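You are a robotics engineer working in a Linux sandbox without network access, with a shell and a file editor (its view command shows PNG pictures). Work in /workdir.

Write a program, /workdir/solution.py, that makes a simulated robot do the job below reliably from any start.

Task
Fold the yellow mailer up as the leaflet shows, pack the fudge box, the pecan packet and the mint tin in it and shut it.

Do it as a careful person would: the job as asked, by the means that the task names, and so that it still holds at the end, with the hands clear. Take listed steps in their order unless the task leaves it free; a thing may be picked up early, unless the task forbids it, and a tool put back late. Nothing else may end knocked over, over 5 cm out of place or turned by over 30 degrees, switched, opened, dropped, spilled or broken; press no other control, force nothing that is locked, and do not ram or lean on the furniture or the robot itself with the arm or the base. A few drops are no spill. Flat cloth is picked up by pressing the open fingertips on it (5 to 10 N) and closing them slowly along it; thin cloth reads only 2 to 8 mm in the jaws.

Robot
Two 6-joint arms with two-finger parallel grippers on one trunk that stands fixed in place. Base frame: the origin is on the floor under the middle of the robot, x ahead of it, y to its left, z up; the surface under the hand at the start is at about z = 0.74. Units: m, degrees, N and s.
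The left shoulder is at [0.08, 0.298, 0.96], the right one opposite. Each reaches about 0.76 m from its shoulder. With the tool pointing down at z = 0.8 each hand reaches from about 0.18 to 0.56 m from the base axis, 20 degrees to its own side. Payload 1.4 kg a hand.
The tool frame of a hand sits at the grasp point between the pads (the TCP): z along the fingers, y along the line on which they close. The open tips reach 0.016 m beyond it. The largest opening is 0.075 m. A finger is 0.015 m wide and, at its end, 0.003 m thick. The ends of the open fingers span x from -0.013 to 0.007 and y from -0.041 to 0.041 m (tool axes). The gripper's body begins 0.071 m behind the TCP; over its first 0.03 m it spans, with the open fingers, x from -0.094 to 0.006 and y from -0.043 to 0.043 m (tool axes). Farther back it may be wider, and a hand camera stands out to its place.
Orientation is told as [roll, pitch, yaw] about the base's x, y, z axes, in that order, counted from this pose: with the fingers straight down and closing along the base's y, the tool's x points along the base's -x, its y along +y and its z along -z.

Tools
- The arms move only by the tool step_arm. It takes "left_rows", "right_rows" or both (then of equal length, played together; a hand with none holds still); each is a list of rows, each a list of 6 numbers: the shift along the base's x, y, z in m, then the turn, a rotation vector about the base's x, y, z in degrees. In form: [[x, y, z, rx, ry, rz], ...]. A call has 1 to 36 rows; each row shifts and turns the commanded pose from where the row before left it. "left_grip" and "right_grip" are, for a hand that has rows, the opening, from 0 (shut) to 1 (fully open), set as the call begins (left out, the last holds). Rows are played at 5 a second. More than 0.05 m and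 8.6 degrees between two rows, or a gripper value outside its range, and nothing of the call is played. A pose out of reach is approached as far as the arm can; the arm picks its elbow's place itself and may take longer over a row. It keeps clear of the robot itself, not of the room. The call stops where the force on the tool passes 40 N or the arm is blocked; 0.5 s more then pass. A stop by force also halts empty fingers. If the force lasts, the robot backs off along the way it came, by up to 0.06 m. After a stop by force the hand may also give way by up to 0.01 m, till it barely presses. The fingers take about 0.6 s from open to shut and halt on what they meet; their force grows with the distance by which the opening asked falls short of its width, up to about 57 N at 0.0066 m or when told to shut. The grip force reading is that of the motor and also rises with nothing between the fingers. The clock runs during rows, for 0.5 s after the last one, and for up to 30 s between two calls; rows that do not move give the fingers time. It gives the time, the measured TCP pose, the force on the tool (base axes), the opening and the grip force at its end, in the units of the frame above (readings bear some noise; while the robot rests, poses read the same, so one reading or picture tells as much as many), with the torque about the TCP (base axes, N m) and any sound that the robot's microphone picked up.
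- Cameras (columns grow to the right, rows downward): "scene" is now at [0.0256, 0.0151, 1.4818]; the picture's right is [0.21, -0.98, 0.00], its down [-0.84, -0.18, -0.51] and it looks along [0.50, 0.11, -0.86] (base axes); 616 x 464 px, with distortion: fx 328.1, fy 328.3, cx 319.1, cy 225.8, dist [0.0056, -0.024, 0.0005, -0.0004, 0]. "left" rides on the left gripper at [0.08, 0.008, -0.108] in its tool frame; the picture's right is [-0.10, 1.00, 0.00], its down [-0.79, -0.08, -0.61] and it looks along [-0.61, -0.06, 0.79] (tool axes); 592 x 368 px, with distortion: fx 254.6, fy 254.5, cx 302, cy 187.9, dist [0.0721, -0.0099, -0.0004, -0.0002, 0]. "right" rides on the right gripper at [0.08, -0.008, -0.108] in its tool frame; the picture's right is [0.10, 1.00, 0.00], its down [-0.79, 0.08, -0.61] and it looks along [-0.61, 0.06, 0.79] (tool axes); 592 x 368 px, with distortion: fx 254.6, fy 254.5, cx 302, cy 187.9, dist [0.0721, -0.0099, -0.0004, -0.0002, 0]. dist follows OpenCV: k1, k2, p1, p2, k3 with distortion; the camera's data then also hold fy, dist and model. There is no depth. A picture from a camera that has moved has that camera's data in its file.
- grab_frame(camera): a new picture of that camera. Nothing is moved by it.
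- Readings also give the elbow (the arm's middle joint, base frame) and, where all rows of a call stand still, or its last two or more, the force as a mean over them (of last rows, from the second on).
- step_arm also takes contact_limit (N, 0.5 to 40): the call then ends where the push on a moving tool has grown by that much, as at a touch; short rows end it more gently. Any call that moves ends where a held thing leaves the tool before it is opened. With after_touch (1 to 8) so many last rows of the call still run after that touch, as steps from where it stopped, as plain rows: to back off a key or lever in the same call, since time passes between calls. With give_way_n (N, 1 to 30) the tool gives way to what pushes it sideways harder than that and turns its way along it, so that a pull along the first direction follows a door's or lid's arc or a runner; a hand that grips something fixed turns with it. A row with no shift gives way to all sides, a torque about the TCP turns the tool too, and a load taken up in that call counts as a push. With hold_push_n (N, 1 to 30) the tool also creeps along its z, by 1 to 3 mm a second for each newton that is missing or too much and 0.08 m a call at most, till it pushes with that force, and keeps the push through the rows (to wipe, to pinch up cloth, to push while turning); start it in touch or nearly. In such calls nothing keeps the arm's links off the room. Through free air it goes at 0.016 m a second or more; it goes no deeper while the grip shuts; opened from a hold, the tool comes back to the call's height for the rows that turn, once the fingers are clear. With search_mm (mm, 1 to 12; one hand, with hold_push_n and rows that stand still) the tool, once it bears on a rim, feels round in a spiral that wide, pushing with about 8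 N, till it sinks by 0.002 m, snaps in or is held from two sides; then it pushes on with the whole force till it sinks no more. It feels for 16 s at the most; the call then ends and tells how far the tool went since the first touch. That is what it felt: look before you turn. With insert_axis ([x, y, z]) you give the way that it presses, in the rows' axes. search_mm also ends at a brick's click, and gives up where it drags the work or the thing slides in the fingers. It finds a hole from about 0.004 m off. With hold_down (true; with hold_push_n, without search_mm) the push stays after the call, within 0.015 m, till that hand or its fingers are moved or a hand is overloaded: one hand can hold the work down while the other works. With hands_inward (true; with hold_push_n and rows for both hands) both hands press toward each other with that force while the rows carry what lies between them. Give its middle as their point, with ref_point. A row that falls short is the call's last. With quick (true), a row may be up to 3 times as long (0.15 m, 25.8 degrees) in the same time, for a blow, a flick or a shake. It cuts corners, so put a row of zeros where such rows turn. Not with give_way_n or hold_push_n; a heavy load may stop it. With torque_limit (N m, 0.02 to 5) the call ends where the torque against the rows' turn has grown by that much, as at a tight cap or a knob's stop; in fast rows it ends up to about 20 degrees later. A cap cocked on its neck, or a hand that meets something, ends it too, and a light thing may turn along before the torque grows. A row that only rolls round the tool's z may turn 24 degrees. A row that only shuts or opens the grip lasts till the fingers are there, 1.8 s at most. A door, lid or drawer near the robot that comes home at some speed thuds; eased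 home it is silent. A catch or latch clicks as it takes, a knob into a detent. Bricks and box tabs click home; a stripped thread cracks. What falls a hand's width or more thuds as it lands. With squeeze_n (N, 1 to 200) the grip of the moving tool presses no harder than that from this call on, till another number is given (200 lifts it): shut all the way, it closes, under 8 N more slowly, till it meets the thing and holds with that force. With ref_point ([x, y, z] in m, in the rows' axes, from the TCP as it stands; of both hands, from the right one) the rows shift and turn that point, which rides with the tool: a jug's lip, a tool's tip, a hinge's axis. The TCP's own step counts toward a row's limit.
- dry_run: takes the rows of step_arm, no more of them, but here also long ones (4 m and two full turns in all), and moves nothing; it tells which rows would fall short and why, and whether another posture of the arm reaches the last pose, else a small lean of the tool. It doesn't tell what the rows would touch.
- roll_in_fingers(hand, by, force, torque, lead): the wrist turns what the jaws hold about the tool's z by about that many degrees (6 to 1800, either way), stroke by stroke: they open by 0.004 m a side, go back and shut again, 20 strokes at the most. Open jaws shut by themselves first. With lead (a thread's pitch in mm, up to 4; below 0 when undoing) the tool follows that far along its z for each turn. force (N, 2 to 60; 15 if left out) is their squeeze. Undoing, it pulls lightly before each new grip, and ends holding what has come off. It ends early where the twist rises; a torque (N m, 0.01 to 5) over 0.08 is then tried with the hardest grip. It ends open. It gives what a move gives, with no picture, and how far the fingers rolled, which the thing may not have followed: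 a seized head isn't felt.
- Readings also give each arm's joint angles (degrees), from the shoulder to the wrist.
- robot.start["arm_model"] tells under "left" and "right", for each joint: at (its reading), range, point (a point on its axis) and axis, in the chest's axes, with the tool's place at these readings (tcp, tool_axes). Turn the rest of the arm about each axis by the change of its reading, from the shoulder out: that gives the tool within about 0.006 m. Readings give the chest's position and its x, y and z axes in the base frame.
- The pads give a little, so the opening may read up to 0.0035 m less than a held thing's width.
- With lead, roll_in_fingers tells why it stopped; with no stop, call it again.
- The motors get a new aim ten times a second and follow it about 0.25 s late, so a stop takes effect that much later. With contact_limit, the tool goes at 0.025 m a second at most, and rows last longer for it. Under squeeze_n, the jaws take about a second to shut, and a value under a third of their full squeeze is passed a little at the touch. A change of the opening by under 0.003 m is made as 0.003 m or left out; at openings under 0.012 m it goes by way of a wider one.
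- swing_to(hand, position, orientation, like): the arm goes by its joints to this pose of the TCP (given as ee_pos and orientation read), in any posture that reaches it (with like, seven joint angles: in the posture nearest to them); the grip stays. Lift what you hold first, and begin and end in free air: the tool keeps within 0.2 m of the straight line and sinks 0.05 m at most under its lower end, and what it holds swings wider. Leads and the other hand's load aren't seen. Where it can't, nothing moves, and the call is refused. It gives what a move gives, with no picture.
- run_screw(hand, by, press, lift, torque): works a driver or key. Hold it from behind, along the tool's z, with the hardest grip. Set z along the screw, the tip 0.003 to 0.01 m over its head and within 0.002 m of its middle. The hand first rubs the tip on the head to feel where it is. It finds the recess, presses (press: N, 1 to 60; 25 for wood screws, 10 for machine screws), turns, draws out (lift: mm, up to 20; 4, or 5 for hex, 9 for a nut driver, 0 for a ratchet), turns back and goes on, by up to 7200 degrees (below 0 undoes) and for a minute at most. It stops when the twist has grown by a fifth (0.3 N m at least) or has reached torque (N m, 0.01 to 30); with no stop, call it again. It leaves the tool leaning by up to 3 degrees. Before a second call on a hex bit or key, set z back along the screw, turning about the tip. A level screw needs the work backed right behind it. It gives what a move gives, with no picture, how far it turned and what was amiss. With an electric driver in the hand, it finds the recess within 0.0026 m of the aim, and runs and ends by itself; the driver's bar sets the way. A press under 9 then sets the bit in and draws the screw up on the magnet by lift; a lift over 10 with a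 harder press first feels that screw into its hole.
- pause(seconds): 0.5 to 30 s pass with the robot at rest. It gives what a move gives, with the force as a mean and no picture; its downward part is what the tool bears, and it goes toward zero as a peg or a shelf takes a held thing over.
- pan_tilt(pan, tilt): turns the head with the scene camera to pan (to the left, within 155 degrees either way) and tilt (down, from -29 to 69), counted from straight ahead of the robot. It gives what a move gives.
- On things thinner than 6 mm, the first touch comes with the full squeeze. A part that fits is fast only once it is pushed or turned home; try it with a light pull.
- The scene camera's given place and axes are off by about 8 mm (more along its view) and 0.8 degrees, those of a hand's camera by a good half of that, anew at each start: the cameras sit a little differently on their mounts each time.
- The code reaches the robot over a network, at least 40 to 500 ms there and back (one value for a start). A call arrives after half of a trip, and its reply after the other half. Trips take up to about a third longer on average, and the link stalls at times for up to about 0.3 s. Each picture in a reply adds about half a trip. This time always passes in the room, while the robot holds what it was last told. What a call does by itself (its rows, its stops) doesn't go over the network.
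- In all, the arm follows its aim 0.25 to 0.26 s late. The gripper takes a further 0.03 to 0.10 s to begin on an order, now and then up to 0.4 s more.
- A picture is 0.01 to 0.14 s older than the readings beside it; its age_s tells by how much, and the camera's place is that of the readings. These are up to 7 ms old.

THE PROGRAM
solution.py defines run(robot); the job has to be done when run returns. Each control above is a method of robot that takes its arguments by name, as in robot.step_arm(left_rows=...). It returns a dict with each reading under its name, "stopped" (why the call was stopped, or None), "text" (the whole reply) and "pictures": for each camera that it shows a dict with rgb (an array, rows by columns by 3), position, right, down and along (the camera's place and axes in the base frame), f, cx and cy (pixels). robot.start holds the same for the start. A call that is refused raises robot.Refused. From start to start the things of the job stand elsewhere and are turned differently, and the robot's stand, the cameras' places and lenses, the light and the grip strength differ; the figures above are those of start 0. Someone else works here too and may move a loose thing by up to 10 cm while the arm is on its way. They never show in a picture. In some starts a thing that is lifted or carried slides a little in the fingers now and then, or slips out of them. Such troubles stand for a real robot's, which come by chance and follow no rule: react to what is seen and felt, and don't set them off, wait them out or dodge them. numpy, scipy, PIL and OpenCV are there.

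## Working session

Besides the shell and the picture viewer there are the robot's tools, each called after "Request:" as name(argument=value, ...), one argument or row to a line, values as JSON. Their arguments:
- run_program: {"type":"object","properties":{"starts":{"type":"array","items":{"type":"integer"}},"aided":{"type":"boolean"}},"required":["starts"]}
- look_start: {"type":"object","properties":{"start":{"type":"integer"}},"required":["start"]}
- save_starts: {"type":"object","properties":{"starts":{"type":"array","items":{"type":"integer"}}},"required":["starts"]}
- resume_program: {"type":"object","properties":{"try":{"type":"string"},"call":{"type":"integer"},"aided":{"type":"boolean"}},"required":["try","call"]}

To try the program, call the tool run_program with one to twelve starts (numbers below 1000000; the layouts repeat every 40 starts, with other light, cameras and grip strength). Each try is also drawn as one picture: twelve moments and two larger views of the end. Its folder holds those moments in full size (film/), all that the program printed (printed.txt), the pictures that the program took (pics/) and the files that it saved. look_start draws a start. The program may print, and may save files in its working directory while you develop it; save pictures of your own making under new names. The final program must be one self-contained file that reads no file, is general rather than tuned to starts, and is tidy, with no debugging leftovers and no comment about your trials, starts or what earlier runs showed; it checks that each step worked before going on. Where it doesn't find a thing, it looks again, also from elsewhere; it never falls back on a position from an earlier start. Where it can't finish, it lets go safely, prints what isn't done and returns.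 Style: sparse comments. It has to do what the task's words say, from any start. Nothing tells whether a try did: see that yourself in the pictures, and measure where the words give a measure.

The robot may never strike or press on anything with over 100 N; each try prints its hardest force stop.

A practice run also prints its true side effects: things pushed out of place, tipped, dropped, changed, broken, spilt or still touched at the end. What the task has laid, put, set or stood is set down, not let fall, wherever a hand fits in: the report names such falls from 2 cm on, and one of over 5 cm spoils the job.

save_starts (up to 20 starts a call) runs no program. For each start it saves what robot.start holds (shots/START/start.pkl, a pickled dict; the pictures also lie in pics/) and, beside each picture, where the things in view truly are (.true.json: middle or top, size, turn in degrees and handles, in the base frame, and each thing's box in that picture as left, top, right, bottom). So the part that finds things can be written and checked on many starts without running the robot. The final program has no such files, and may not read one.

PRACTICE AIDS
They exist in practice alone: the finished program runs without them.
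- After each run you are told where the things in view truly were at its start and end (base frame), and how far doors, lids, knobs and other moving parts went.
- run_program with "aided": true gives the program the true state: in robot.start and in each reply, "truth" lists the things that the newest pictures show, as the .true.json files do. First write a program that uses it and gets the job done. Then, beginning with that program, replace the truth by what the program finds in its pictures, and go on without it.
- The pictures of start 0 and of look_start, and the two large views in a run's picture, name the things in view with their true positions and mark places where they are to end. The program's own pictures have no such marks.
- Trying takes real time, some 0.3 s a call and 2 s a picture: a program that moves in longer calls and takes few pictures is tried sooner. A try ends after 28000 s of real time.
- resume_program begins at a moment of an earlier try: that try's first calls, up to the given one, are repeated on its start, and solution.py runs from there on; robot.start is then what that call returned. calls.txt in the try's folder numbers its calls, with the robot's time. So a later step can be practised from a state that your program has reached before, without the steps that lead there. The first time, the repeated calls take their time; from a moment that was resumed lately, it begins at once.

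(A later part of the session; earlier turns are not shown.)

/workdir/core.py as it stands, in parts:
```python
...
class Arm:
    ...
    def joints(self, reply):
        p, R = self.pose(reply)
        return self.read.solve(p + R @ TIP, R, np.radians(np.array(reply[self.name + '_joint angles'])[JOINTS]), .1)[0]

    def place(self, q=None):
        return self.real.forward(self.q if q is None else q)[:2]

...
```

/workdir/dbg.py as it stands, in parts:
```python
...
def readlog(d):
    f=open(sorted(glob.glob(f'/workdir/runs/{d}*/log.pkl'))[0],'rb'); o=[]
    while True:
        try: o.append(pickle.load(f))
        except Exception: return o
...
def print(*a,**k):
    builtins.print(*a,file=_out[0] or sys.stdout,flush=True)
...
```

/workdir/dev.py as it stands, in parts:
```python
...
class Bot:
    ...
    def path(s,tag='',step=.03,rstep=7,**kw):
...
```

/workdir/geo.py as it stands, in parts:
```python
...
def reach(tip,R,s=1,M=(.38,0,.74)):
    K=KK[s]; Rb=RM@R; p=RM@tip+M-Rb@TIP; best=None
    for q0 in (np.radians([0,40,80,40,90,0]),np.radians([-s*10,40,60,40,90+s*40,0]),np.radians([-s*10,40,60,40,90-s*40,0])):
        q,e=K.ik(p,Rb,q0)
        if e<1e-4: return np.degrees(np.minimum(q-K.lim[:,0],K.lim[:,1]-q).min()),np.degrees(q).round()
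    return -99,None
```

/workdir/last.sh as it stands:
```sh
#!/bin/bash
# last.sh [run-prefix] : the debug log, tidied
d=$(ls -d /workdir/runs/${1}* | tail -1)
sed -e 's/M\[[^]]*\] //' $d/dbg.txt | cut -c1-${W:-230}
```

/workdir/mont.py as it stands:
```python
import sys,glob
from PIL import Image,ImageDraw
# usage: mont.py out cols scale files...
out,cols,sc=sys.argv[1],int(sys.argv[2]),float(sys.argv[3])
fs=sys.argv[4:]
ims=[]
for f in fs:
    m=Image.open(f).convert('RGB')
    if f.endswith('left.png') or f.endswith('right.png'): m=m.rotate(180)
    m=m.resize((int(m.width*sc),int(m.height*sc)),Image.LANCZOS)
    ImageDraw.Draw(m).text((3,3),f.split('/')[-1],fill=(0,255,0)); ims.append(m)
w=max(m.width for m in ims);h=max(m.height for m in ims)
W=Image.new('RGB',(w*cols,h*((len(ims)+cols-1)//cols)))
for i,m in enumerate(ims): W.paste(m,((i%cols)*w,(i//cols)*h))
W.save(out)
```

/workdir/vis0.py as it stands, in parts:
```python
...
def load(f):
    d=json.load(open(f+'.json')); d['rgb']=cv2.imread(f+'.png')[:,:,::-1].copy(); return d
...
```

Request:
run_program(
  starts=[5,10,11,17,22,25],
  aided=true,
)

```text
start 5: the program ran to its end; ended at 202 s after 111 calls; force stops 0; side effects: none; picture: runs/104_start5/film.png
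truly, at the start (base frame, m): yellow mailer middle [0.342, -0.091, 0.741], turned -89.0 degrees; fudge box middle [0.292, 0.199, 0.749], turned 75.0 degrees; yellow mailer inside top [0.346, -0.091, 0.743], turned -89.0 degrees; pecan packet middle [0.491, 0.238, 0.748], turned -126.0 degrees; mint tin middle [0.584, -0.305, 0.748], turned 133.0 degrees; yellow mailer front wall middle [0.255, -0.093, 0.741], turned to 0.0 degrees (shut 90.0, open 0.0); yellow mailer right front ear middle [0.259, -0.206, 0.741], turned to -0.0 degrees (shut 90.0, open 0.0); yellow mailer right outer wall middle [0.345, -0.217, 0.741], turned to -0.0 degrees (shut 90.0, open 0.0); yellow mailer left front ear middle [0.254, 0.021, 0.741], turned to -0.0 degrees (shut 90.0, open 0.0); yellow mailer back wall middle [0.428, -0.089, 0.741], turned to -0.0 degrees (shut 90.0, open 0.0); yellow mailer left wall top middle [0.338, 0.071, 0.741], turned to 0.0 degrees (shut 90.0, open 0.0); yellow mailer left outer wall middle [0.339, 0.035, 0.741], turned to -0.0 degrees (shut 90.0, open 0.0); yellow mailer right wall top middle [0.345, -0.253, 0.741], turned to 0.0 degrees (shut 90.0, open 0.0); yellow mailer left inner wall middle [0.337, 0.106, 0.741], turned to 0.0 degrees (shut 90.0, open 0.0); yellow mailer right back ear middle [0.429, -0.202, 0.741], turned to 0.0 degrees (shut 90.0, open 0.0); yellow mailer right inner wall middle [0.346, -0.288, 0.741], turned to 0.0 degrees (shut 90.0, open 0.0)
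truly, at the end (base frame, m): yellow mailer middle [0.342, -0.091, 0.741], turned -89.0 degrees; fudge box middle [0.288, 0.201, 0.764], turned 74.0 degrees; yellow mailer inside top [0.346, -0.091, 0.743], turned -89.0 degrees; pecan packet middle [0.491, 0.238, 0.748], turned -126.0 degrees; mint tin middle [0.584, -0.305, 0.748], turned 133.0 degrees; yellow mailer right inner wall middle [0.346, -0.288, 0.741], turned to 0.0 degrees (shut 90.0, open 0.0); yellow mailer right wall top middle [0.345, -0.253, 0.741], turned to 0.0 degrees (shut 90.0, open 0.0); yellow mailer right front ear middle [0.259, -0.206, 0.741], turned to -0.0 degrees (shut 90.0, open 0.0); yellow mailer right outer wall middle [0.345, -0.217, 0.741], turned to -0.0 degrees (shut 90.0, open 0.0); yellow mailer right back ear middle [0.429, -0.202, 0.741], turned to 0.0 degrees (shut 90.0, open 0.0)
truly, parts that move: yellow mailer front wall turns from 90 (shut) to 0 (open) degrees: 0 at the start, 0 to 0 on the way, 0 at the end; yellow mailer right front ear turns from 90 (shut) to 0 (open) degrees: -0 at the start, -0 to -0 on the way, -0 at the end; yellow mailer right outer wall turns from 90 (shut) to 0 (open) degrees: -0 at the start, -0 to -0 on the way, -0 at the end; yellow mailer left front ear turns from 90 (shut) to 0 (open) degrees: -0 at the start, -0 to -0 on the way, -0 at the end; yellow mailer back wall turns from 90 (shut) to 0 (open) degrees: -0 at the start, -0 to -0 on the way, -0 at the end; yellow mailer left wall top turns from 90 (shut) to 0 (open) degrees: 0 at the start, 0 to 0 on the way, 0 at the end; yellow mailer left outer wall turns from 90 (shut) to 0 (open) degrees: -0 at the start, -0 to -0 on the way, -0 at the end; yellow mailer right wall top turns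 from 90 (shut) to 0 (open) degrees: 0 at the start, 0 to 0 on the way, 0 at the end
DIGEST
[44] 78s TROUBLE clear_table the fudge box is not in the fingers park>pick>check_load | M[0.342, -0.091, 0.741] y-89 t0 
[63] 114s TROUBLE clear_table the fudge box is not in sight spot | M[0.342, -0.091, 0.741] y-89 t0 
[79] 143s TROUBLE clear_table the fudge box is not in sight spot | M[0.342, -0.091, 0.741] y-89 t0 
[95] 173s TROUBLE clear_table the fudge box is not in sight spot | M[0.342, -0.091, 0.741] y-89 t0 
[111] 202s TROUBLE clear_table the fudge box is not in sight spot | M[0.342, -0.091, 0.741] y-89 t0 
[111] FAILED Trouble('the fudge box is not in sight')
[111] 202s END 03:48:16 03:51:37 | M[0.342, -0.091, 0.741] y-89 t0

start 10: the program ran to its end; ended at 972 s after 517 calls; force stops 0; side effects: none; picture: runs/104_start10/film.png
truly, at the start (base frame, m): yellow mailer middle [0.457, 0.037, 0.741], turned -83.0 degrees; fudge box middle [0.641, 0.367, 0.749], turned -85.0 degrees; yellow mailer inside top [0.461, 0.038, 0.743], turned -83.0 degrees; pecan packet middle [0.54, 0.277, 0.748], turned 72.0 degrees; mint tin middle [0.457, -0.327, 0.748], turned -22.0 degrees; yellow mailer right front ear middle [0.386, -0.086, 0.741], turned to -0.0 degrees (shut 90.0, open 0.0); yellow mailer front wall middle [0.371, 0.027, 0.741], turned to 0.0 degrees (shut 90.0, open 0.0); yellow mailer right outer wall middle [0.472, -0.088, 0.741], turned to -0.0 degrees (shut 90.0, open 0.0); yellow mailer right wall top middle [0.476, -0.123, 0.741], turned to 0.0 degrees (shut 90.0, open 0.0); yellow mailer right inner wall middle [0.48, -0.158, 0.741], turned to 0.0 degrees (shut 90.0, open 0.0); yellow mailer left front ear middle [0.359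, 0.14, 0.741], turned to -0.0 degrees (shut 90.0, open 0.0); yellow mailer right back ear middle [0.555, -0.065, 0.741], turned to 0.0 degrees (shut 90.0, open 0.0); yellow mailer back wall middle [0.543, 0.048, 0.741], turned to -0.0 degrees (shut 90.0, open 0.0); yellow mailer left outer wall middle [0.442, 0.163, 0.741], turned to -0.0 degrees (shut 90.0, open 0.0); yellow mailer left wall top middle [0.438, 0.198, 0.741], turned to 0.0 degrees (shut 90.0, open 0.0); yellow mailer right lid wing middle [0.64, -0.047, 0.741], turned to 0.0 degrees (shut 90.0, open 0.0)
truly, at the end (base frame, m): yellow mailer middle [0.437, 0.041, 0.741], turned -102.0 degrees; fudge box middle [0.434, 0.039, 0.752], turned 168.0 degrees; pecan packet middle [0.434, 0.042, 0.769], turned 168.0 degrees; mint tin middle [0.437, 0.044, 0.786], turned -10.0 degrees; yellow mailer back wall middle [0.489, 0.03, 0.774], turned to 91.2 degrees (shut 90.0, open 0.0); yellow mailer right inner wall middle [0.419, -0.044, 0.774], turned to 86.5 degrees (shut 90.0, open 0.0); yellow mailer right outer wall middle [0.418, -0.051, 0.774], turned to 89.6 degrees (shut 90.0, open 0.0); yellow mailer lid middle [0.444, 0.039, 0.833], turned to 58.5 degrees (shut 90.0, open 0.0); yellow mailer right wall top middle [0.418, -0.048, 0.806], turned to 92.9 degrees (shut 90.0, open 0.0); yellow mailer right lid wing middle [0.415, -0.039, 0.812], turned to 88.4 degrees (shut 90.0, open 0.0); yellow mailer left inner wall middle [0.454, 0.125, 0.774], turned to 86.9 degrees (shut 90.0, open 0.0); yellow mailer left outer wall middle [0.456, 0.132, 0.774], turned to 89.6 degrees (shut 90.0, open 0.0); yellow mailer front wall middle [0.384, 0.051, 0.774], turned to 90.6 degrees (shut 90.0, open 0.0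); yellow mailer left lid wing middle [0.449, 0.122, 0.812], turned to 88.4 degrees (shut 90.0, open 0.0); yellow mailer left wall top middle [0.455, 0.129, 0.806], turned to 92.5 degrees (shut 90.0, open 0.0); yellow mailer left front ear middle [0.426, 0.135, 0.772], turned to 89.5 degrees (shut 90.0, open 0.0)
truly, parts that move: yellow mailer right front ear turns from 90 (shut) to 0 (open) degrees: -0 at the start, -5.7 to 149.3 on the way, 89.5 at the end; yellow mailer front wall turns from 90 (shut) to 0 (open) degrees: 0 at the start, -0.7 to 140.7 on the way, 90.6 at the end; yellow mailer right outer wall turns from 90 (shut) to 0 (open) degrees: -0 at the start, -2.2 to 90.4 on the way, 89.6 at the end; yellow mailer right wall top turns from 90 (shut) to 0 (open) degrees: 0 at the start, -4.7 to 99.3 on the way, 92.9 at the end; yellow mailer right inner wall turns from 90 (shut) to 0 (open) degrees: 0 at the start, -0.6 to 111.9 on the way, 86.5 at the end; yellow mailer left front ear turns from 90 (shut) to 0 (open) degrees: -0 at the start, -18.5 to 148.9 on the way, 89.5 at the end; yellow mailer right back ear turns from 90 (shut) to 0 (open) degrees: 0 at the start, -5.6 to 141.6 on the way, 89.5 at the end; yellow mailer back wall turns from 90 (shut) to 0 (open) degrees: -0 at the start, -0.2 to 140.2 on the way, 91.2 at the end
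DIGEST
[434] 820s TROUBLE pack stopped in row 1 (right hand): the held thing left the tool; the commanded pose is now the measured one lay_in>move>play | M[0.448, 0.001, 0.741] 
[458] 852s TROUBLE pack the mint tin is not where it was lay_in>pick | M[0.448, 0.001, 0.741] y-90 t0 F=89 B=89 lbe=90 lo=89.6 lt=92.5 li=86.8 ro=89.6 rt=93.0 ri=86.3 
[516] 969s TROUBLE shut the box has moved see_lid | M[0.437, 0.041, 0.741] y-102 t0 F=91 B=91 lo=89.6 lt=92.5 ro=89.6 rt=92.9 ri=86.5 L=58 lw=88 rw=88 
[517] FAILED Trouble('stopped in row 4 (left hand): the arm was blocked (hand on something outside); the commanded pose is now the measured one')
[517] 972s END 03:48:16 04:06:29 | M[0.437, 0.041, 0.741] y-102 t0 F=91 B=91 lo=89.6 lt=92.5 ro=89.6 rt=92.9 ri=86.5 L=58 lw=88 rw=88

start 11: the program ran to its end; ended at 200 s after 104 calls; force stops 0; side effects: care box left back ear is still touched; picture: runs/104_start11/film.png
truly, at the start (base frame, m): yellow mailer middle [0.362, -0.248, 0.741], turned -30.0 degrees; fudge box middle [0.251, 0.009, 0.749], turned -111.0 degrees; yellow mailer inside top [0.364, -0.245, 0.743], turned -30.0 degrees; pecan packet middle [0.229, 0.19, 0.748], turned -83.0 degrees; mint tin middle [0.195, -0.486, 0.748], turned 102.0 degrees; yellow mailer front wall middle [0.318, -0.323, 0.741], turned to 0.0 degrees (shut 90.0, open 0.0); yellow mailer left lid wing middle [0.356, -0.047, 0.741], turned to 0.0 degrees (shut 90.0, open 0.0); yellow mailer left back ear middle [0.306, -0.117, 0.741], turned to 0.0 degrees (shut 90.0, open 0.0); yellow mailer right front ear middle [0.417, -0.379, 0.741], turned to -0.0 degrees (shut 90.0, open 0.0); yellow mailer left front ear middle [0.22, -0.265, 0.741], turned to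 -0.0 degrees (shut 90.0, open 0.0); yellow mailer left inner wall middle [0.191, -0.149, 0.741], turned to 0.0 degrees (shut 90.0, open 0.0); yellow mailer left wall top middle [0.222, -0.167, 0.741], turned to 0.0 degrees (shut 90.0, open 0.0); yellow mailer right outer wall middle [0.471, -0.311, 0.741], turned to -0.0 degrees (shut 90.0, open 0.0); yellow mailer left outer wall middle [0.253, -0.185, 0.741], turned to -0.0 degrees (shut 90.0, open 0.0); yellow mailer right wall top middle [0.502, -0.329, 0.741], turned to 0.0 degrees (shut 90.0, open 0.0); yellow mailer lid middle [0.448, -0.1, 0.741], turned to -0.0 degrees (shut 90.0, open 0.0)
truly, at the end (base frame, m): yellow mailer middle [0.357, -0.049, 0.742], turned 19.0 degrees; fudge box middle [0.331, 0.379, 0.749], turned -46.0 degrees; pecan packet middle [0.252, 0.458, 0.748], turned -20.0 degrees; mint tin middle [0.195, -0.486, 0.748], turned 102.0 degrees; yellow mailer left back ear middle [0.242, 0.002, 0.765], turned to 83.3 degrees (shut 90.0, open 0.0); yellow mailer left outer wall middle [0.237, -0.089, 0.742], turned to 0.0 degrees (shut 90.0, open 0.0); yellow mailer left lid wing middle [0.201, 0.079, 0.742], turned to 0.2 degrees (shut 90.0, open 0.0); yellow mailer back wall middle [0.329, 0.033, 0.742], turned to -0.1 degrees (shut 90.0, open 0.0); yellow mailer left wall top middle [0.203, -0.101, 0.742], turned to -0.0 degrees (shut 90.0, open 0.0); yellow mailer lid middle [0.302, 0.113, 0.741], turned to 0.1 degrees (shut 90.0, open 0.0); yellow mailer left inner wall middle [0.17, -0.112, 0.742], turned to -0.0 degrees (shut 90.0, open 0.0); yellow mailer left front ear middle [0.276, -0.166, 0.742], turned to 0.0 degrees (shut 90.0, open 0.0); yellow mailer front wall middle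 [0.384, -0.131, 0.742], turned to 0.0 degrees (shut 90.0, open 0.0); yellow mailer tuck flap middle [0.276, 0.19, 0.742], turned to 0.0 degrees (shut 90.0, open 0.0); yellow mailer right back ear middle [0.437, 0.068, 0.742], turned to 0.2 degrees (shut 90.0, open 0.0); yellow mailer right lid wing middle [0.402, 0.147, 0.742], turned to 0.1 degrees (shut 90.0, open 0.0)
truly, parts that move: yellow mailer front wall turns from 90 (shut) to 0 (open) degrees: 0 at the start, 0 to 0 on the way, 0 at the end; yellow mailer left lid wing turns from 90 (shut) to 0 (open) degrees: 0 at the start, 0 to 0.2 on the way, 0.2 at the end; yellow mailer left back ear turns from 90 (shut) to 0 (open) degrees: 0 at the start, 0 to 83.3 on the way, 83.3 at the end; yellow mailer right front ear turns from 90 (shut) to 0 (open) degrees: -0 at the start, -0 to -0 on the way, -0 at the end; yellow mailer left front ear turns from 90 (shut) to 0 (open) degrees: -0 at the start, -0 to -0 on the way, 0 at the end; yellow mailer left inner wall turns from 90 (shut) to 0 (open) degrees: 0 at the start, 0 to 0 on the way, -0 at the end; yellow mailer left wall top turns from 90 (shut) to 0 (open) degrees: 0 at the start, 0 to 0 on the way, -0 at the end; yellow mailer right outer wall turns from 90 (shut) to 0 (open) degrees: -0 at the start, -0 to -0 on the way, 0 at the end
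DIGEST
[81] see q0.57 err(-116.2,52.5,-49.7) 
[81] 151s TROUBLE raise_wall the mailer does not look as it should lead>take>near>approach>glance | M[0.359, -0.249, 0.742] y-32 t0 lbe=21 
[88] see q0.60 err(-118.7,54.2,-50.4) 
[88] 164s TROUBLE raise_wall the mailer does not look as it should lead>take>near>approach>glance | M[0.359, -0.249, 0.742] y-32 t0 lbe=21 
[95] see q0.61 err(-117.1,53.2,-50.0) 
[104] 200s TROUBLE raise_wall a move fell short lead>carry>move>play>play | M[0.357, -0.049, 0.742] y19 t0 lbe=83 
[104] FAILED Trouble('a move fell short')
[104] 200s END 03:48:46 03:52:01 | M[0.357, -0.049, 0.742] y19 t0 lbe=83

start 17: the program ran to its end; ended at 943 s after 473 calls; force stops 0; side effects: none; picture: runs/104_start17/film.png
truly, at the start (base frame, m): yellow mailer middle [0.423, 0.134, 0.741], turned 55.0 degrees; fudge box middle [0.287, 0.399, 0.749], turned 51.0 degrees; yellow mailer inside top [0.42, 0.137, 0.743], turned 55.0 degrees; pecan packet middle [0.479, 0.461, 0.748], turned -28.0 degrees; mint tin middle [0.343, -0.254, 0.748], turned 67.0 degrees; yellow mailer left inner wall middle [0.31, -0.027, 0.741], turned to 0.0 degrees (shut 90.0, open 0.0); yellow mailer right lid wing middle [0.344, 0.32, 0.741], turned to 0.0 degrees (shut 90.0, open 0.0); yellow mailer left wall top middle [0.33, 0.002, 0.741], turned to 0.0 degrees (shut 90.0, open 0.0); yellow mailer left outer wall middle [0.351, 0.031, 0.741], turned to -0.0 degrees (shut 90.0, open 0.0); yellow mailer left back ear middle [0.288, 0.09, 0.741], turned to 0.0 degrees (shut 90.0, open 0.0); yellow mailer right back ear middle [0.419, 0.276, 0.741], turned to 0.0 degrees (shut 90.0, open 0.0); yellow mailer lid middle [0.283, 0.233, 0.741],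 turned to -0.0 degrees (shut 90.0, open 0.0); yellow mailer tuck flap middle [0.217, 0.28, 0.741], turned to -0.0 degrees (shut 90.0, open 0.0); yellow mailer left front ear middle [0.427, -0.008, 0.741], turned to -0.0 degrees (shut 90.0, open 0.0); yellow mailer back wall middle [0.352, 0.184, 0.741], turned to -0.0 degrees (shut 90.0, open 0.0); yellow mailer left lid wing middle [0.222, 0.147, 0.741], turned to 0.0 degrees (shut 90.0, open 0.0)
truly, at the end (base frame, m): yellow mailer middle [0.435, 0.041, 0.741], turned -104.0 degrees; fudge box middle [0.434, 0.04, 0.752], turned -15.0 degrees; pecan packet middle [0.434, 0.039, 0.769], turned -15.0 degrees; mint tin middle [0.439, 0.038, 0.786], turned -13.0 degrees; yellow mailer back wall middle [0.487, 0.028, 0.774], turned to 91.2 degrees (shut 90.0, open 0.0); yellow mailer right inner wall middle [0.414, -0.043, 0.775], turned to 91.1 degrees (shut 90.0, open 0.0); yellow mailer right outer wall middle [0.412, -0.05, 0.774], turned to 89.6 degrees (shut 90.0, open 0.0); yellow mailer lid middle [0.442, 0.039, 0.832], turned to 59.7 degrees (shut 90.0, open 0.0); yellow mailer right wall top middle [0.413, -0.046, 0.807], turned to 88.3 degrees (shut 90.0, open 0.0); yellow mailer right lid wing middle [0.41, -0.038, 0.811], turned to 88.4 degrees (shut 90.0, open 0.0); yellow mailer left inner wall middle [0.457, 0.125, 0.774], turned to 87.5 degrees (shut 90.0, open 0.0); yellow mailer left outer wall middle [0.459, 0.132, 0.774], turned to 89.6 degrees (shut 90.0, open 0.0); yellow mailer front wall middle [0.383, 0.054, 0.774], turned to 90.6 degrees (shut 90.0, open 0.0); yellow mailer left wall top middle [0.458, 0.128, 0.806], turned to 91.8 degrees (shut 90.0, open 0.0); yellow mailer left front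 ear middle [0.429, 0.136, 0.772], turned to 89.5 degrees (shut 90.0, open 0.0); yellow mailer tuck flap middle [0.373, 0.057, 0.871], turned to 0.5 degrees (shut 90.0, open 0.0)
truly, parts that move: yellow mailer left inner wall turns from 90 (shut) to 0 (open) degrees: 0 at the start, 0 to 111.4 on the way, 87.5 at the end; yellow mailer right lid wing turns from 90 (shut) to 0 (open) degrees: 0 at the start, -5.6 to 94.8 on the way, 88.4 at the end; yellow mailer left wall top turns from 90 (shut) to 0 (open) degrees: 0 at the start, -2.1 to 98.3 on the way, 91.8 at the end; yellow mailer left outer wall turns from 90 (shut) to 0 (open) degrees: -0 at the start, -1.5 to 90.4 on the way, 89.6 at the end; yellow mailer left back ear turns from 90 (shut) to 0 (open) degrees: 0 at the start, -4.5 to 144.9 on the way, 89.6 at the end; yellow mailer right back ear turns from 90 (shut) to 0 (open) degrees: 0 at the start, -4.8 to 146.8 on the way, 89.5 at the end; yellow mailer lid turns from 90 (shut) to 0 (open) degrees: -0 at the start, -1.8 to 88.1 on the way, 59.7 at the end; yellow mailer tuck flap turns from 90 (shut) to 0 (open) degrees: -0 at the start, -0 to 0.5 on the way, 0.5 at the end
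DIGEST
[93] 181s TROUBLE raise_wall the left front ear is not in the fingers take>pinch>check_hold | M[0.437, 0.165, 0.742] y59 t0 lfe=14 
[395] 783s TROUBLE pack the pecan packet is not where it was lay_in>pick | M[0.439, 0.001, 0.741] y-90 t0 F=89 lfe=90 lo=89.6 lt=92.0 li=87.4 lw=-10 
[472] 940s TROUBLE shut the box has moved see_lid | M[0.435, 0.041, 0.741] y-104 t0 F=91 B=91 lo=89.6 lt=91.8 ro=89.6 rt=88.3 ri=91.1 L=60 rw=88 
[473] FAILED Trouble('stopped in row 4 (left hand): the arm was blocked (hand on something outside); the commanded pose is now the measured one')
[473] 943s END 03:48:16 04:06:13 | M[0.435, 0.041, 0.741] y-104 t0 F=91 B=91 lo=89.6 lt=91.8 ro=89.6 rt=88.3 ri=91.1 L=60 rw=88

start 22: the program ran to its end; ended at 148 s after 93 calls; force stops 0; side effects: none; picture: runs/104_start22/film.png
truly, at the start (base frame, m): yellow mailer middle [0.468, 0.041, 0.741], turned 73.0 degrees; fudge box middle [0.351, 0.493, 0.749], turned 165.0 degrees; yellow mailer inside top [0.464, 0.043, 0.743], turned 73.0 degrees; pecan packet middle [0.475, 0.373, 0.748], turned -1.0 degrees; mint tin middle [0.269, -0.122, 0.748], turned 152.0 degrees; yellow mailer left lid wing middle [0.273, -0.01, 0.741], turned to 0.0 degrees (shut 90.0, open 0.0); yellow mailer left back ear middle [0.353, -0.043, 0.741], turned to 0.0 degrees (shut 90.0, open 0.0); yellow mailer lid middle [0.303, 0.092, 0.741], turned to -0.0 degrees (shut 90.0, open 0.0); yellow mailer tuck flap middle [0.226, 0.115, 0.741], turned to -0.0 degrees (shut 90.0, open 0.0); yellow mailer back wall middle [0.385, 0.067, 0.741], turned to -0.0 degrees (shut 90.0, open 0.0); yellow mailer right lid wing middle [0.334, 0.193, 0.741], turned to 0.0 degrees (shut 90.0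, open 0.0); yellow mailer left outer wall middle [0.431, -0.079, 0.741], turned to -0.0 degrees (shut 90.0, open 0.0); yellow mailer left wall top middle [0.42, -0.113, 0.741], turned to 0.0 degrees (shut 90.0, open 0.0); yellow mailer left inner wall middle [0.41, -0.147, 0.741], turned to 0.0 degrees (shut 90.0, open 0.0); yellow mailer right back ear middle [0.419, 0.175, 0.741], turned to 0.0 degrees (shut 90.0, open 0.0); yellow mailer right inner wall middle [0.525, 0.23, 0.741], turned to 0.0 degrees (shut 90.0, open 0.0)
truly, at the end (base frame, m): yellow mailer middle [0.468, 0.041, 0.741], turned 73.0 degrees; fudge box middle [0.351, 0.493, 0.749], turned 165.0 degrees; yellow mailer inside top [0.464, 0.043, 0.743], turned 73.0 degrees; pecan packet middle [0.475, 0.373, 0.748], turned -1.0 degrees; mint tin middle [0.269, -0.122, 0.748], turned 152.0 degrees; yellow mailer left lid wing middle [0.273, -0.01, 0.741], turned to 0.0 degrees (shut 90.0, open 0.0); yellow mailer left back ear middle [0.353, -0.043, 0.741], turned to 0.0 degrees (shut 90.0, open 0.0); yellow mailer left inner wall middle [0.41, -0.147, 0.741], turned to 0.0 degrees (shut 90.0, open 0.0); yellow mailer left wall top middle [0.42, -0.113, 0.741], turned to 0.0 degrees (shut 90.0, open 0.0); yellow mailer left outer wall middle [0.431, -0.079, 0.741], turned to -0.0 degrees (shut 90.0, open 0.0); yellow mailer lid middle [0.303, 0.092, 0.741], turned to -0.0 degrees (shut 90.0, open 0.0); yellow mailer back wall middle [0.385, 0.067, 0.741], turned to -0.0 degrees (shut 90.0, open 0.0); yellow mailer tuck flap middle [0.226, 0.115, 0.741], turned to -0.0 degrees (shut 90.0, open 0.0); yellow mailer left front ear middle [0.516, -0.092, 0.741], turned to -0.0 degrees (shut 90.0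, open 0.0); yellow mailer front wall middle [0.55, 0.016, 0.741], turned to 0.0 degrees (shut 90.0, open 0.0); yellow mailer right lid wing middle [0.334, 0.193, 0.741], turned to 0.0 degrees (shut 90.0, open 0.0)
truly, parts that move: yellow mailer left lid wing turns from 90 (shut) to 0 (open) degrees: 0 at the start, 0 to 0 on the way, 0 at the end; yellow mailer left back ear turns from 90 (shut) to 0 (open) degrees: 0 at the start, 0 to 0 on the way, 0 at the end; yellow mailer lid turns from 90 (shut) to 0 (open) degrees: -0 at the start, -0 to -0 on the way, -0 at the end; yellow mailer tuck flap turns from 90 (shut) to 0 (open) degrees: -0 at the start, -0 to -0 on the way, -0 at the end; yellow mailer back wall turns from 90 (shut) to 0 (open) degrees: -0 at the start, -0 to -0 on the way, -0 at the end; yellow mailer right lid wing turns from 90 (shut) to 0 (open) degrees: 0 at the start, 0 to 0 on the way, 0 at the end; yellow mailer left outer wall turns from 90 (shut) to 0 (open) degrees: -0 at the start, -0 to -0 on the way, -0 at the end; yellow mailer left wall top turns from 90 (shut) to 0 (open) degrees: 0 at the start, 0 to 0 on the way, 0 at the end
DIGEST
[43] 71s TROUBLE clear_table a move fell short park>pick>move>play | M[0.468, 0.041, 0.741] y73 t0 
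[55] 90s TROUBLE clear_table a move fell short park>pick>move>play | M[0.468, 0.041, 0.741] y73 t0 
[68] 109s TROUBLE clear_table a move fell short park>pick>move>play>play | M[0.468, 0.041, 0.741] y73 t0 
[81] 129s TROUBLE clear_table a move fell short park>pick>move>play>play | M[0.468, 0.041, 0.741] y73 t0 
[93] 148s TROUBLE clear_table a move fell short park>pick>move>play | M[0.468, 0.041, 0.741] y73 t0 
[93] FAILED Trouble('a move fell short')
[93] 148s END 03:48:18 03:50:47 | M[0.468, 0.041, 0.741] y73 t0

start 25: the program ran to its end; ended at 235 s after 121 calls; force stops 0; side effects: care box front is still touched; care box left front ear is still touched; picture: runs/104_start25/film.png
truly, at the start (base frame, m): yellow mailer middle [0.452, -0.044, 0.741], turned -116.0 degrees; fudge box middle [0.579, 0.346, 0.749], turned 100.0 degrees; yellow mailer inside top [0.455, -0.046, 0.743], turned -116.0 degrees; pecan packet middle [0.707, 0.111, 0.748], turned -92.0 degrees; mint tin middle [0.705, -0.29, 0.748], turned 50.0 degrees; yellow mailer right inner wall middle [0.364, -0.221, 0.741], turned to 0.0 degrees (shut 90.0, open 0.0); yellow mailer right wall top middle [0.38, -0.189, 0.741], turned to 0.0 degrees (shut 90.0, open 0.0); yellow mailer right outer wall middle [0.396, -0.157, 0.741], turned to -0.0 degrees (shut 90.0, open 0.0); yellow peg middle [0.435, 0.88, 0.748], turned 8.0 degrees; yellow mailer right back ear middle [0.477, -0.184, 0.741], turned to 0.0 degrees (shut 90.0, open 0.0); yellow mailer right front ear middle [0.325, -0.108, 0.741], turned to -0.0 degrees (shut 90.0, open 0.0)
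truly, at the end (base frame, m): yellow mailer middle [0.432, -0.049, 0.742], turned -107.0 degrees; fudge box middle [0.579, 0.346, 0.749], turned 100.0 degrees; pecan packet middle [0.465, 0.369, 0.748], turned 158.0 degrees; yellow mailer left front ear middle [0.377, 0.064, 0.765], turned to 85.9 degrees (shut 90.0, open 0.0); yellow mailer front wall middle [0.349, -0.024, 0.742], turned to -0.0 degrees (shut 90.0, open 0.0); yellow mailer left outer wall middle [0.469, 0.071, 0.742], turned to 0.1 degrees (shut 90.0, open 0.0); yellow mailer left wall top middle [0.479, 0.106, 0.742], turned to -0.0 degrees (shut 90.0, open 0.0); yellow mailer left inner wall middle [0.49, 0.139, 0.742], turned to -0.0 degrees (shut 90.0, open 0.0); yellow mailer left back ear middle [0.547, 0.035, 0.742], turned to 0.0 degrees (shut 90.0, open 0.0); yellow mailer back wall middle [0.515, -0.075, 0.742], turned to -0.0 degrees (shut 90.0, open 0.0); yellow mailer right front ear middle [0.317, -0.133, 0.742], turned to 0.0 degrees (shut 90.0, open 0.0); yellow mailer right outer wall middle [0.395, -0.169, 0.742], turned to 0.0 degrees (shut 90.0, open 0.0); yellow mailer left lid wing middle [0.627, 0.002, 0.742], turned to 0.0 degrees (shut 90.0, open 0.0); yellow mailer right wall top middle [0.384, -0.204, 0.742], turned to 0.0 degrees (shut 90.0, open 0.0); yellow mailer lid middle [0.596, -0.1, 0.742], turned to 0.0 degrees (shut 90.0, open 0.0); yellow mailer right inner wall middle [0.374, -0.237, 0.742], turned to 0.0 degrees (shut 90.0, open 0.0)
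truly, parts that move: yellow mailer right inner wall turns from 90 (shut) to 0 (open) degrees: 0 at the start, 0 to 0 on the way, 0 at the end; yellow mailer right wall top turns from 90 (shut) to 0 (open) degrees: 0 at the start, 0 to 0 on the way, 0 at the end; yellow mailer right outer wall turns from 90 (shut) to 0 (open) degrees: -0 at the start, -0 to -0 on the way, 0 at the end; yellow mailer right back ear turns from 90 (shut) to 0 (open) degrees: 0 at the start, 0 to 0.1 on the way, 0.1 at the end; yellow mailer right front ear turns from 90 (shut) to 0 (open) degrees: -0 at the start, -0 to -0 on the way, 0 at the end; yellow mailer front wall turns from 90 (shut) to 0 (open) degrees: 0 at the start, 0 to 0 on the way, -0 at the end; yellow mailer left front ear turns from 90 (shut) to 0 (open) degrees: -0 at the start, -0 to 85.9 on the way, 85.9 at the end; yellow mailer left outer wall turns from 90 (shut) to 0 (open) degrees: -0 at the start, -0 to 0.1 on the way, 0.1 at the end
DIGEST
[85] 164s TROUBLE raise_wall the mailer has moved lead>take>span>near>approach | M[0.433, -0.048, 0.742] y-107 t0 
[103] 198s TROUBLE raise_wall stopped in row 13 (right hand): the arm was blocked (hand on something outside); the commanded pose is now the measured one lead>take>span>m
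[121] 235s TROUBLE raise_wall stopped in row 14 (right hand): the arm was blocked (hand on something outside); the commanded pose is now the measured one lead>take>span>m
[121] FAILED Trouble('stopped in row 14 (right hand): the arm was blocked (hand on something outside); the commanded pose is now the measured one')
[121] 235s END 03:48:46 03:52:27 | M[0.432, -0.049, 0.742] y-107 t0 lfe=86
```

```bash
cd /workdir && W=200 ./last.sh 104_start5 | head -24; python3 mont.py tmp/m.png 3 0.7 $(ls runs/104_start5/pics/*.png | sed -n '22,27p')
```

```text
[1] 1s STEP survey
[36] 62s SURVEY gauge [9.29 0.5  0.  ] [0.54] foot [ 0.75 -0.13  0.68  0.25]
[36] 62s STEP clear_table
[37] see q0.97 err(-0.0,-0.0,-0.0) moved 0/-0  | y-89 t0 
[38] item mint tin 1.60 [ 0.596 -0.303] 134 err[ 0. -1.] 1 tilt 0
[38] item pecan packet 1.57 [0.5   0.239] 54 err[ 2. -1.] 0 tilt 0
[38] item fudge box 2.00 [0.301 0.198] 74 err[ 2. -1.] -1 tilt 0
[42] item fudge box 2.50 [0.298 0.204] 254 err[-1.  5.] -1 tilt 0
[44] grip l[-298 -49 1] e[2 3 5] F[0 0 2] w17.8/11  | y-89 t0 
[44] 78s TROUBLE clear_table the fudge box is not in the fingers park>pick>check_load
[49] see q0.97 err(0.0,-0.0,0.0) moved 0/0  | y-89 t0 
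[49] 86s STEP clear_table
[50] see q0.97 err(-0.0,-0.0,0.0) moved 0/0  | y-89 t0 
[51] item mint tin 1.60 [ 0.596 -0.303] 132 err[ 0. -1.] -1 tilt 0
[51] item pecan packet 1.58 [0.5   0.239] 54 err[ 2. -1.] 0 tilt 0
[51] item fudge box 1.05 [0.5   0.236] 70 err[205.  35.] -4 tilt 90
[54] item fudge box 0.94 [0.161 0.402] 90 err[-134.  201.] 16 tilt 90
[57] item fudge box 0.92 [ 0.162 -0.405] 94 err[-133. -606.] 20 tilt 90
[60] item fudge box 0.89 [0.364 0.093] 140 err[  69. -108.] 66 tilt 90
[63] item fudge box 0.86 [0.692 0.17 ] 42 err[397. -31.] -32 tilt 90
[63] 114s TROUBLE clear_table the fudge box is not in sight spot
[65] see q0.97 err(-0.0,0.0,-0.0) moved 0/-0  | y-89 t0 
[65] 115s STEP clear_table
[66] see q0.97 err(0.0,-0.0,0.0) moved 0/0  | y-89 t0 
```

View /workdir/tmp/m.png

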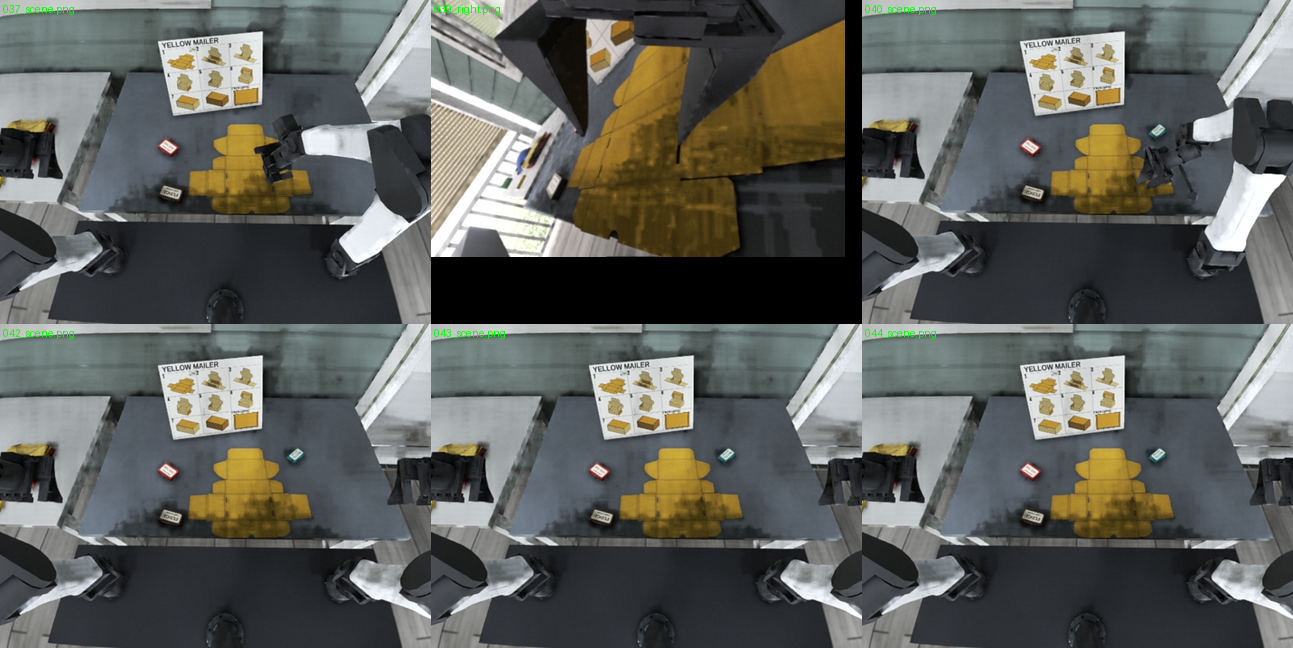

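```bash
cd /workdir && cat > tmp/it.py <<'E'
import sys; sys.path.insert(0,'/workdir')
from dbg import *
run,hand,n0,n1=sys.argv[1],sys.argv[2],int(sys.argv[3]),int(sys.argv[4])
for e in readlog(run):
    if n0<=e['n']<=n1 and e['name']!='state':
        r=e['d']['reply']; a=e['args']; arm=e['d']['arm'][hand]; tip,R=arm.place(arm.joints(r))
        print(e['n'],e['name'],{k:(len(v) if 'rows' in k else v) for k,v in a.items() if k not in('position','orientation','like')},'tip',(tip*1e3).round(),'ori',np.round(r[hand+'_orientation']),'F',np.round(r[hand+'_force']),'w',r[hand+'_grip_width'],r[hand+'_gripper_force'],
          [(t['name'][:3],(np.array(t['centre'])*1e3).round().tolist(),round(t['yaw']),t['tilt']) for t in r.get('truth',[]) if t['name'] in('fudge box','pecan packet','mint tin') and (len(sys.argv)<6 or t['name'].startswith(sys.argv[5]))], re.findall('heard:.*|out of reach.*|stopped.*',r['text']))
E
python3 tmp/it.py 104_start5 left 39 46 fud; python3 - <<'E'
import pickle
from PIL import Image
Image.fromarray(pickle.load(open('/workdir/runs/104_start5/p042_left.pkl','rb'))['rgb'][::-1,::-1]).save('/workdir/tmp/m.png')
E
```

```text
39 step_arm {'left_grip': 1.0, 'left_rows': 18} tip [295. 199. 823.] ori [ 3.  1. 72.] F [-0. -1.  1.] w 0.075 0.1 [('fud', [292.0, 199.0, 749.0], 75, 0)] []
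40 swing_to {'hand': 'left'} tip [297. 199. 823.] ori [ 2.  1. 73.] F [ 0. -0.  1.] w 0.075 0.2 [('fud', [292.0, 199.0, 749.0], 75, 0)] []
41 step_arm {'left_rows': 1} tip [297. 199. 823.] ori [ 2.  1. 73.] F [-0.  0.  1.] w 0.075 0.1 [('fud', [292.0, 199.0, 749.0], 75, 0)] []
42 grab_frame {'camera': 'left'} tip [297. 199. 823.] ori [ 2.  1. 73.] F [-0.  0.  1.] w 0.075 0.1 [('fud', [292.0, 199.0, 749.0], 75, 0)] []
43 step_arm {'left_rows': 6} tip [292. 205. 743.] ori [ 2.  1. 73.] F [-0. -0.  1.] w 0.075 0.2 [('fud', [313.0, 194.0, 764.0], 74, 90)] []
44 step_arm {'left_grip': 0, 'squeeze_n': 15, 'left_rows': 7} tip [294. 206. 741.] ori [ 2.  1. 73.] F [-0. -0.  2.] w 0.0178 11.0 [('fud', [288.0, 201.0, 764.0], 74, 90)] []
45 step_arm {'left_grip': 0.5706666666666668, 'squeeze_n': 200, 'left_rows': 4} tip [303. 204. 742.] ori [-0.  1. 73.] F [ 1. -0.  6.] w 0.0427 0.1 [('fud', [288.0, 201.0, 764.0], 74, 90)] []
46 step_arm {'left_rows': 2} tip [310. 202. 774.] ori [-2.  1. 73.] F [-0.  0.  0.] w 0.0429 0.1 [('fud', [291.0, 200.0, 765.0], 74, 97)] []
```

View /workdir/tmp/m.png

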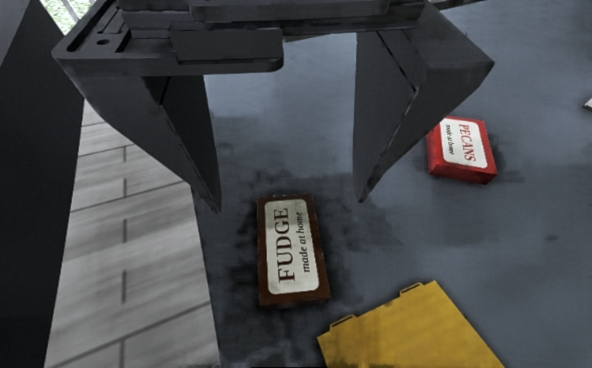

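```bash
cd /workdir && W=220 ./last.sh 104_start22 | sed -n 4,14p; python3 tmp/it.py 104_start22 right 39 43 min; W=220 ./last.sh 104_start11 | sed -n 4,60p
```

```text
[37] see q0.98 err(0.2,-0.0,0.0) moved 0/0  | y73 t0 
[38] item mint tin 2.06 [ 0.273 -0.119] 152 err[-0.  1.] 0 tilt 0
[38] item pecan packet 2.49 [0.474 0.373] -2 err[-0. -4.] -1 tilt 0
[38] item fudge box 2.39 [0.348 0.491] 166 err[-1. -5.] 1 tilt 0
[42] item mint tin 1.90 [ 0.268 -0.124] 332 err[-5. -4.] 0 tilt 0
  <43> right hand out of reach, approached as far as the arm can: row 3 (row 3: the arm would meet the robot's body; short by 0.017 m and 0.0 degrees)
[43] 71s TROUBLE clear_table a move fell short park>pick>move>play
[48] see q0.98 err(0.1,0.0,0.0) moved 0/-0  | y73 t0 
[48] 80s STEP clear_table
[49] see q0.98 err(0.1,0.0,0.0) moved 0/-0  | y73 t0 
[50] item mint tin 1.99 [ 0.273 -0.119] 152 err[-0.  1.] 0 tilt 0
39 step_arm {'right_grip': 1.0, 'right_rows': 23} tip [ 272. -120.  824.] ori [  2.  -0. 153.] F [0. 0. 1.] w 0.075 0.0 [('min', [269.0, -122.0, 748.0], 152, 0)] []
40 swing_to {'hand': 'right'} tip [ 272. -120.  823.] ori [  2.  -0. 154.] F [ 0. -2.  0.] w 0.075 0.0 [('min', [269.0, -122.0, 748.0], 152, 0)] []
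41 step_arm {'right_rows': 1} tip [ 272. -120.  823.] ori [  2.   0. 154.] F [ 1. -1.  0.] w 0.075 0.0 [('min', [269.0, -122.0, 748.0], 152, 0)] []
42 grab_frame {'camera': 'right'} tip [ 272. -120.  823.] ori [  2.   0. 154.] F [ 1. -1.  0.] w 0.075 0.0 [('min', [269.0, -122.0, 748.0], 152, 0)] []
43 step_arm {'right_rows': 6} tip [ 269. -124.  793.] ori [  2.  -0. 154.] F [0. 0. 0.] w 0.075 0.0 [('min', [269.0, -122.0, 748.0], 152, 0)] ["out of reach, approached as far as the arm can: row 3 (row 3: the arm would meet the robot's body; short by 0.017 m and 0.0 degrees)"]
[37] see q0.98 err(-0.1,-0.0,0.0) moved 0/0  | y-30 t0 
[38] item pecan packet 2.20 [0.239 0.189] 98 err[1. 1.] 1 tilt 0
[38] item mint tin 1.29 [ 0.214 -0.489] 86 err[ 5. -1.] -16 tilt 0
[38] item fudge box 2.41 [0.263 0.008] 70 err[1. 1.] 1 tilt 0
[42] item fudge box 2.53 [0.259 0.009] 70 err[-3.  2.] 1 tilt 0
[44] grip l[-229 168 4] e[1 -2 3] F[0 1 3] w47.8/14  | y-30 t0 
[47] set l[-347 525 4] e[4 3 2] F[-1 0 8] w47.8/13  | y-30 t0 
[54] item pecan packet 2.39 [0.234 0.19 ] 98 err[-4.  2.] 1 tilt 0
[56] grip l[-342 315 4] e[3 -2 2] F[0 -1 1] w49.1/14  | y-30 t0 
[59] set l[-458 555 9] e[5 2 -5] F[0 0 10] w49.1/13  | y-30 t0 
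[62] 115s STEP raise_wall front
[62] 115s lead [0.   4.21] [  0.42   0.06 145.  ] right left back ear 0 1
[65] see q0.98 err(-0.2,0.3,0.0) moved 0/0  | y-30 t0 
[70] caught r[-115 78 4] e[5 4 -3] F[-2 -1 15] w52.4/9  | y-30 t0 
[71] rolled r[-106 78 21] e[5 4 0] F[-1 0 12] w44.8/10  | y-31 t0 lbe=45 
[74] caught r[-116 78 4] e[6 4 -3] F[-1 -1 16] w46.7/6  | y-31 t0 lbe=6 
[75] rolled r[-106 78 21] e[7 4 -2] F[-2 -1 12] w44.6/11  | y-32 t0 lbe=52 
[78] spanned r[-131 82 97] e[-3 -5 -1] F[0 0 0] w64.5/0  | y-32 t0 lbe=21 
[79] see q0.98 err(-0.5,0.6,0.5) moved 3/-2  | y-32 t0 lbe=21 
[81] see q0.57 err(-116.2,52.5,-49.7) moved 127/-50  | y-32 t0 lbe=21 
[81] 151s TROUBLE raise_wall the mailer does not look as it should lead>take>near>approach>glance
[86] see q0.98 err(-0.2,0.3,0.4) moved 0/-0  | y-32 t0 lbe=21 
[86] 159s STEP raise_wall front
[86] 159s lead [ 0.   -3.71] [  0.42   0.06 145.  ] right left back ear 0 1
[88] see q0.60 err(-118.7,54.2,-50.4) moved 130/-51  | y-32 t0 lbe=21 
[88] 164s TROUBLE raise_wall the mailer does not look as it should lead>take>near>approach>glance
[93] see q0.98 err(-0.1,0.2,0.4) moved 0/0  | y-32 t0 lbe=21 
[93] 172s STEP raise_wall front
[93] 172s lead [ 0.   -3.72] [  0.42   0.06 145.  ] right left back ear 0 1
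[95] see q0.61 err(-117.1,53.2,-50.0) moved 128/-50  | y-32 t0 lbe=21 
[97] see q0.98 err(-0.2,0.3,0.4) moved 0/-0  | y-32 t0 lbe=21 
[100] low r[-133 79 15] e[2 5 0] F[-2 -1 2] w44.6/0  | y-32 t0 lbe=21 
[101] scooped r[-109 84 15] e[2 0 0] F[0 2 0] w44.6/0  | y-32 t0 lbe=21 
[102] pinched r[-102 82 27] e[-4 2 -2] F[1 0 0] w2.2/51  | y-31 t0 lbe=53 
  <103> right hand out of reach, approached as far as the arm can: row 27 (row 27: the arm would meet the robot's body; short by 0.004 m and 2.0 degrees)
  <104> right hand out of reach, approached as far as the arm can: row 2 (row 2: the arm would meet the robot's body; short by 0.011 m and 5.0 degrees)
[104] 200s TROUBLE raise_wall a move fell short lead>carry>move>play>play
Traceback (most recent call last):
  File "/workdir/core.py", line 206, in move
    return self.play({hand: self.trace(hand, waypoints, step)}, hold, **{(f'{hand}_grip' if k == 'grip' else k): v for k, v in options.items()})
           ~~~~~~~~~^^^^^^^^^^^^^^^^^^^^^^^^^^^^^^^^^^^^^^^^^^^^^^^^^^^^^^^^^^^^^^^^^^^^^^^^^^^^^^^^^^^^^^^^^^^^^^^^^^^^^^^^^^^^^^^^^^^^^^^^^^^^
  File "/workdir/core.py", line 265, in play
    return self.play({h: [(s[0], s[2]) for s in track[done:]] for h, track in states.items()}, 0, patience - 1, **options)
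           ~~~~~~~~~^^^^^^^^^^^^^^^^^^^^^^^^^^^^^^^^^^^^^^^^^^^^^^^^^^^^^^^^^^^^^^^^^^^^^^^^^^^^^^^^^^^^^^^^^^^^^^^^^^^^^^
  File "/workdir/core.py", line 269, in play
    raise Trouble('a move fell short')
core.Trouble: a move fell short
[104] 200s END 03:48:46 03:52:01
```

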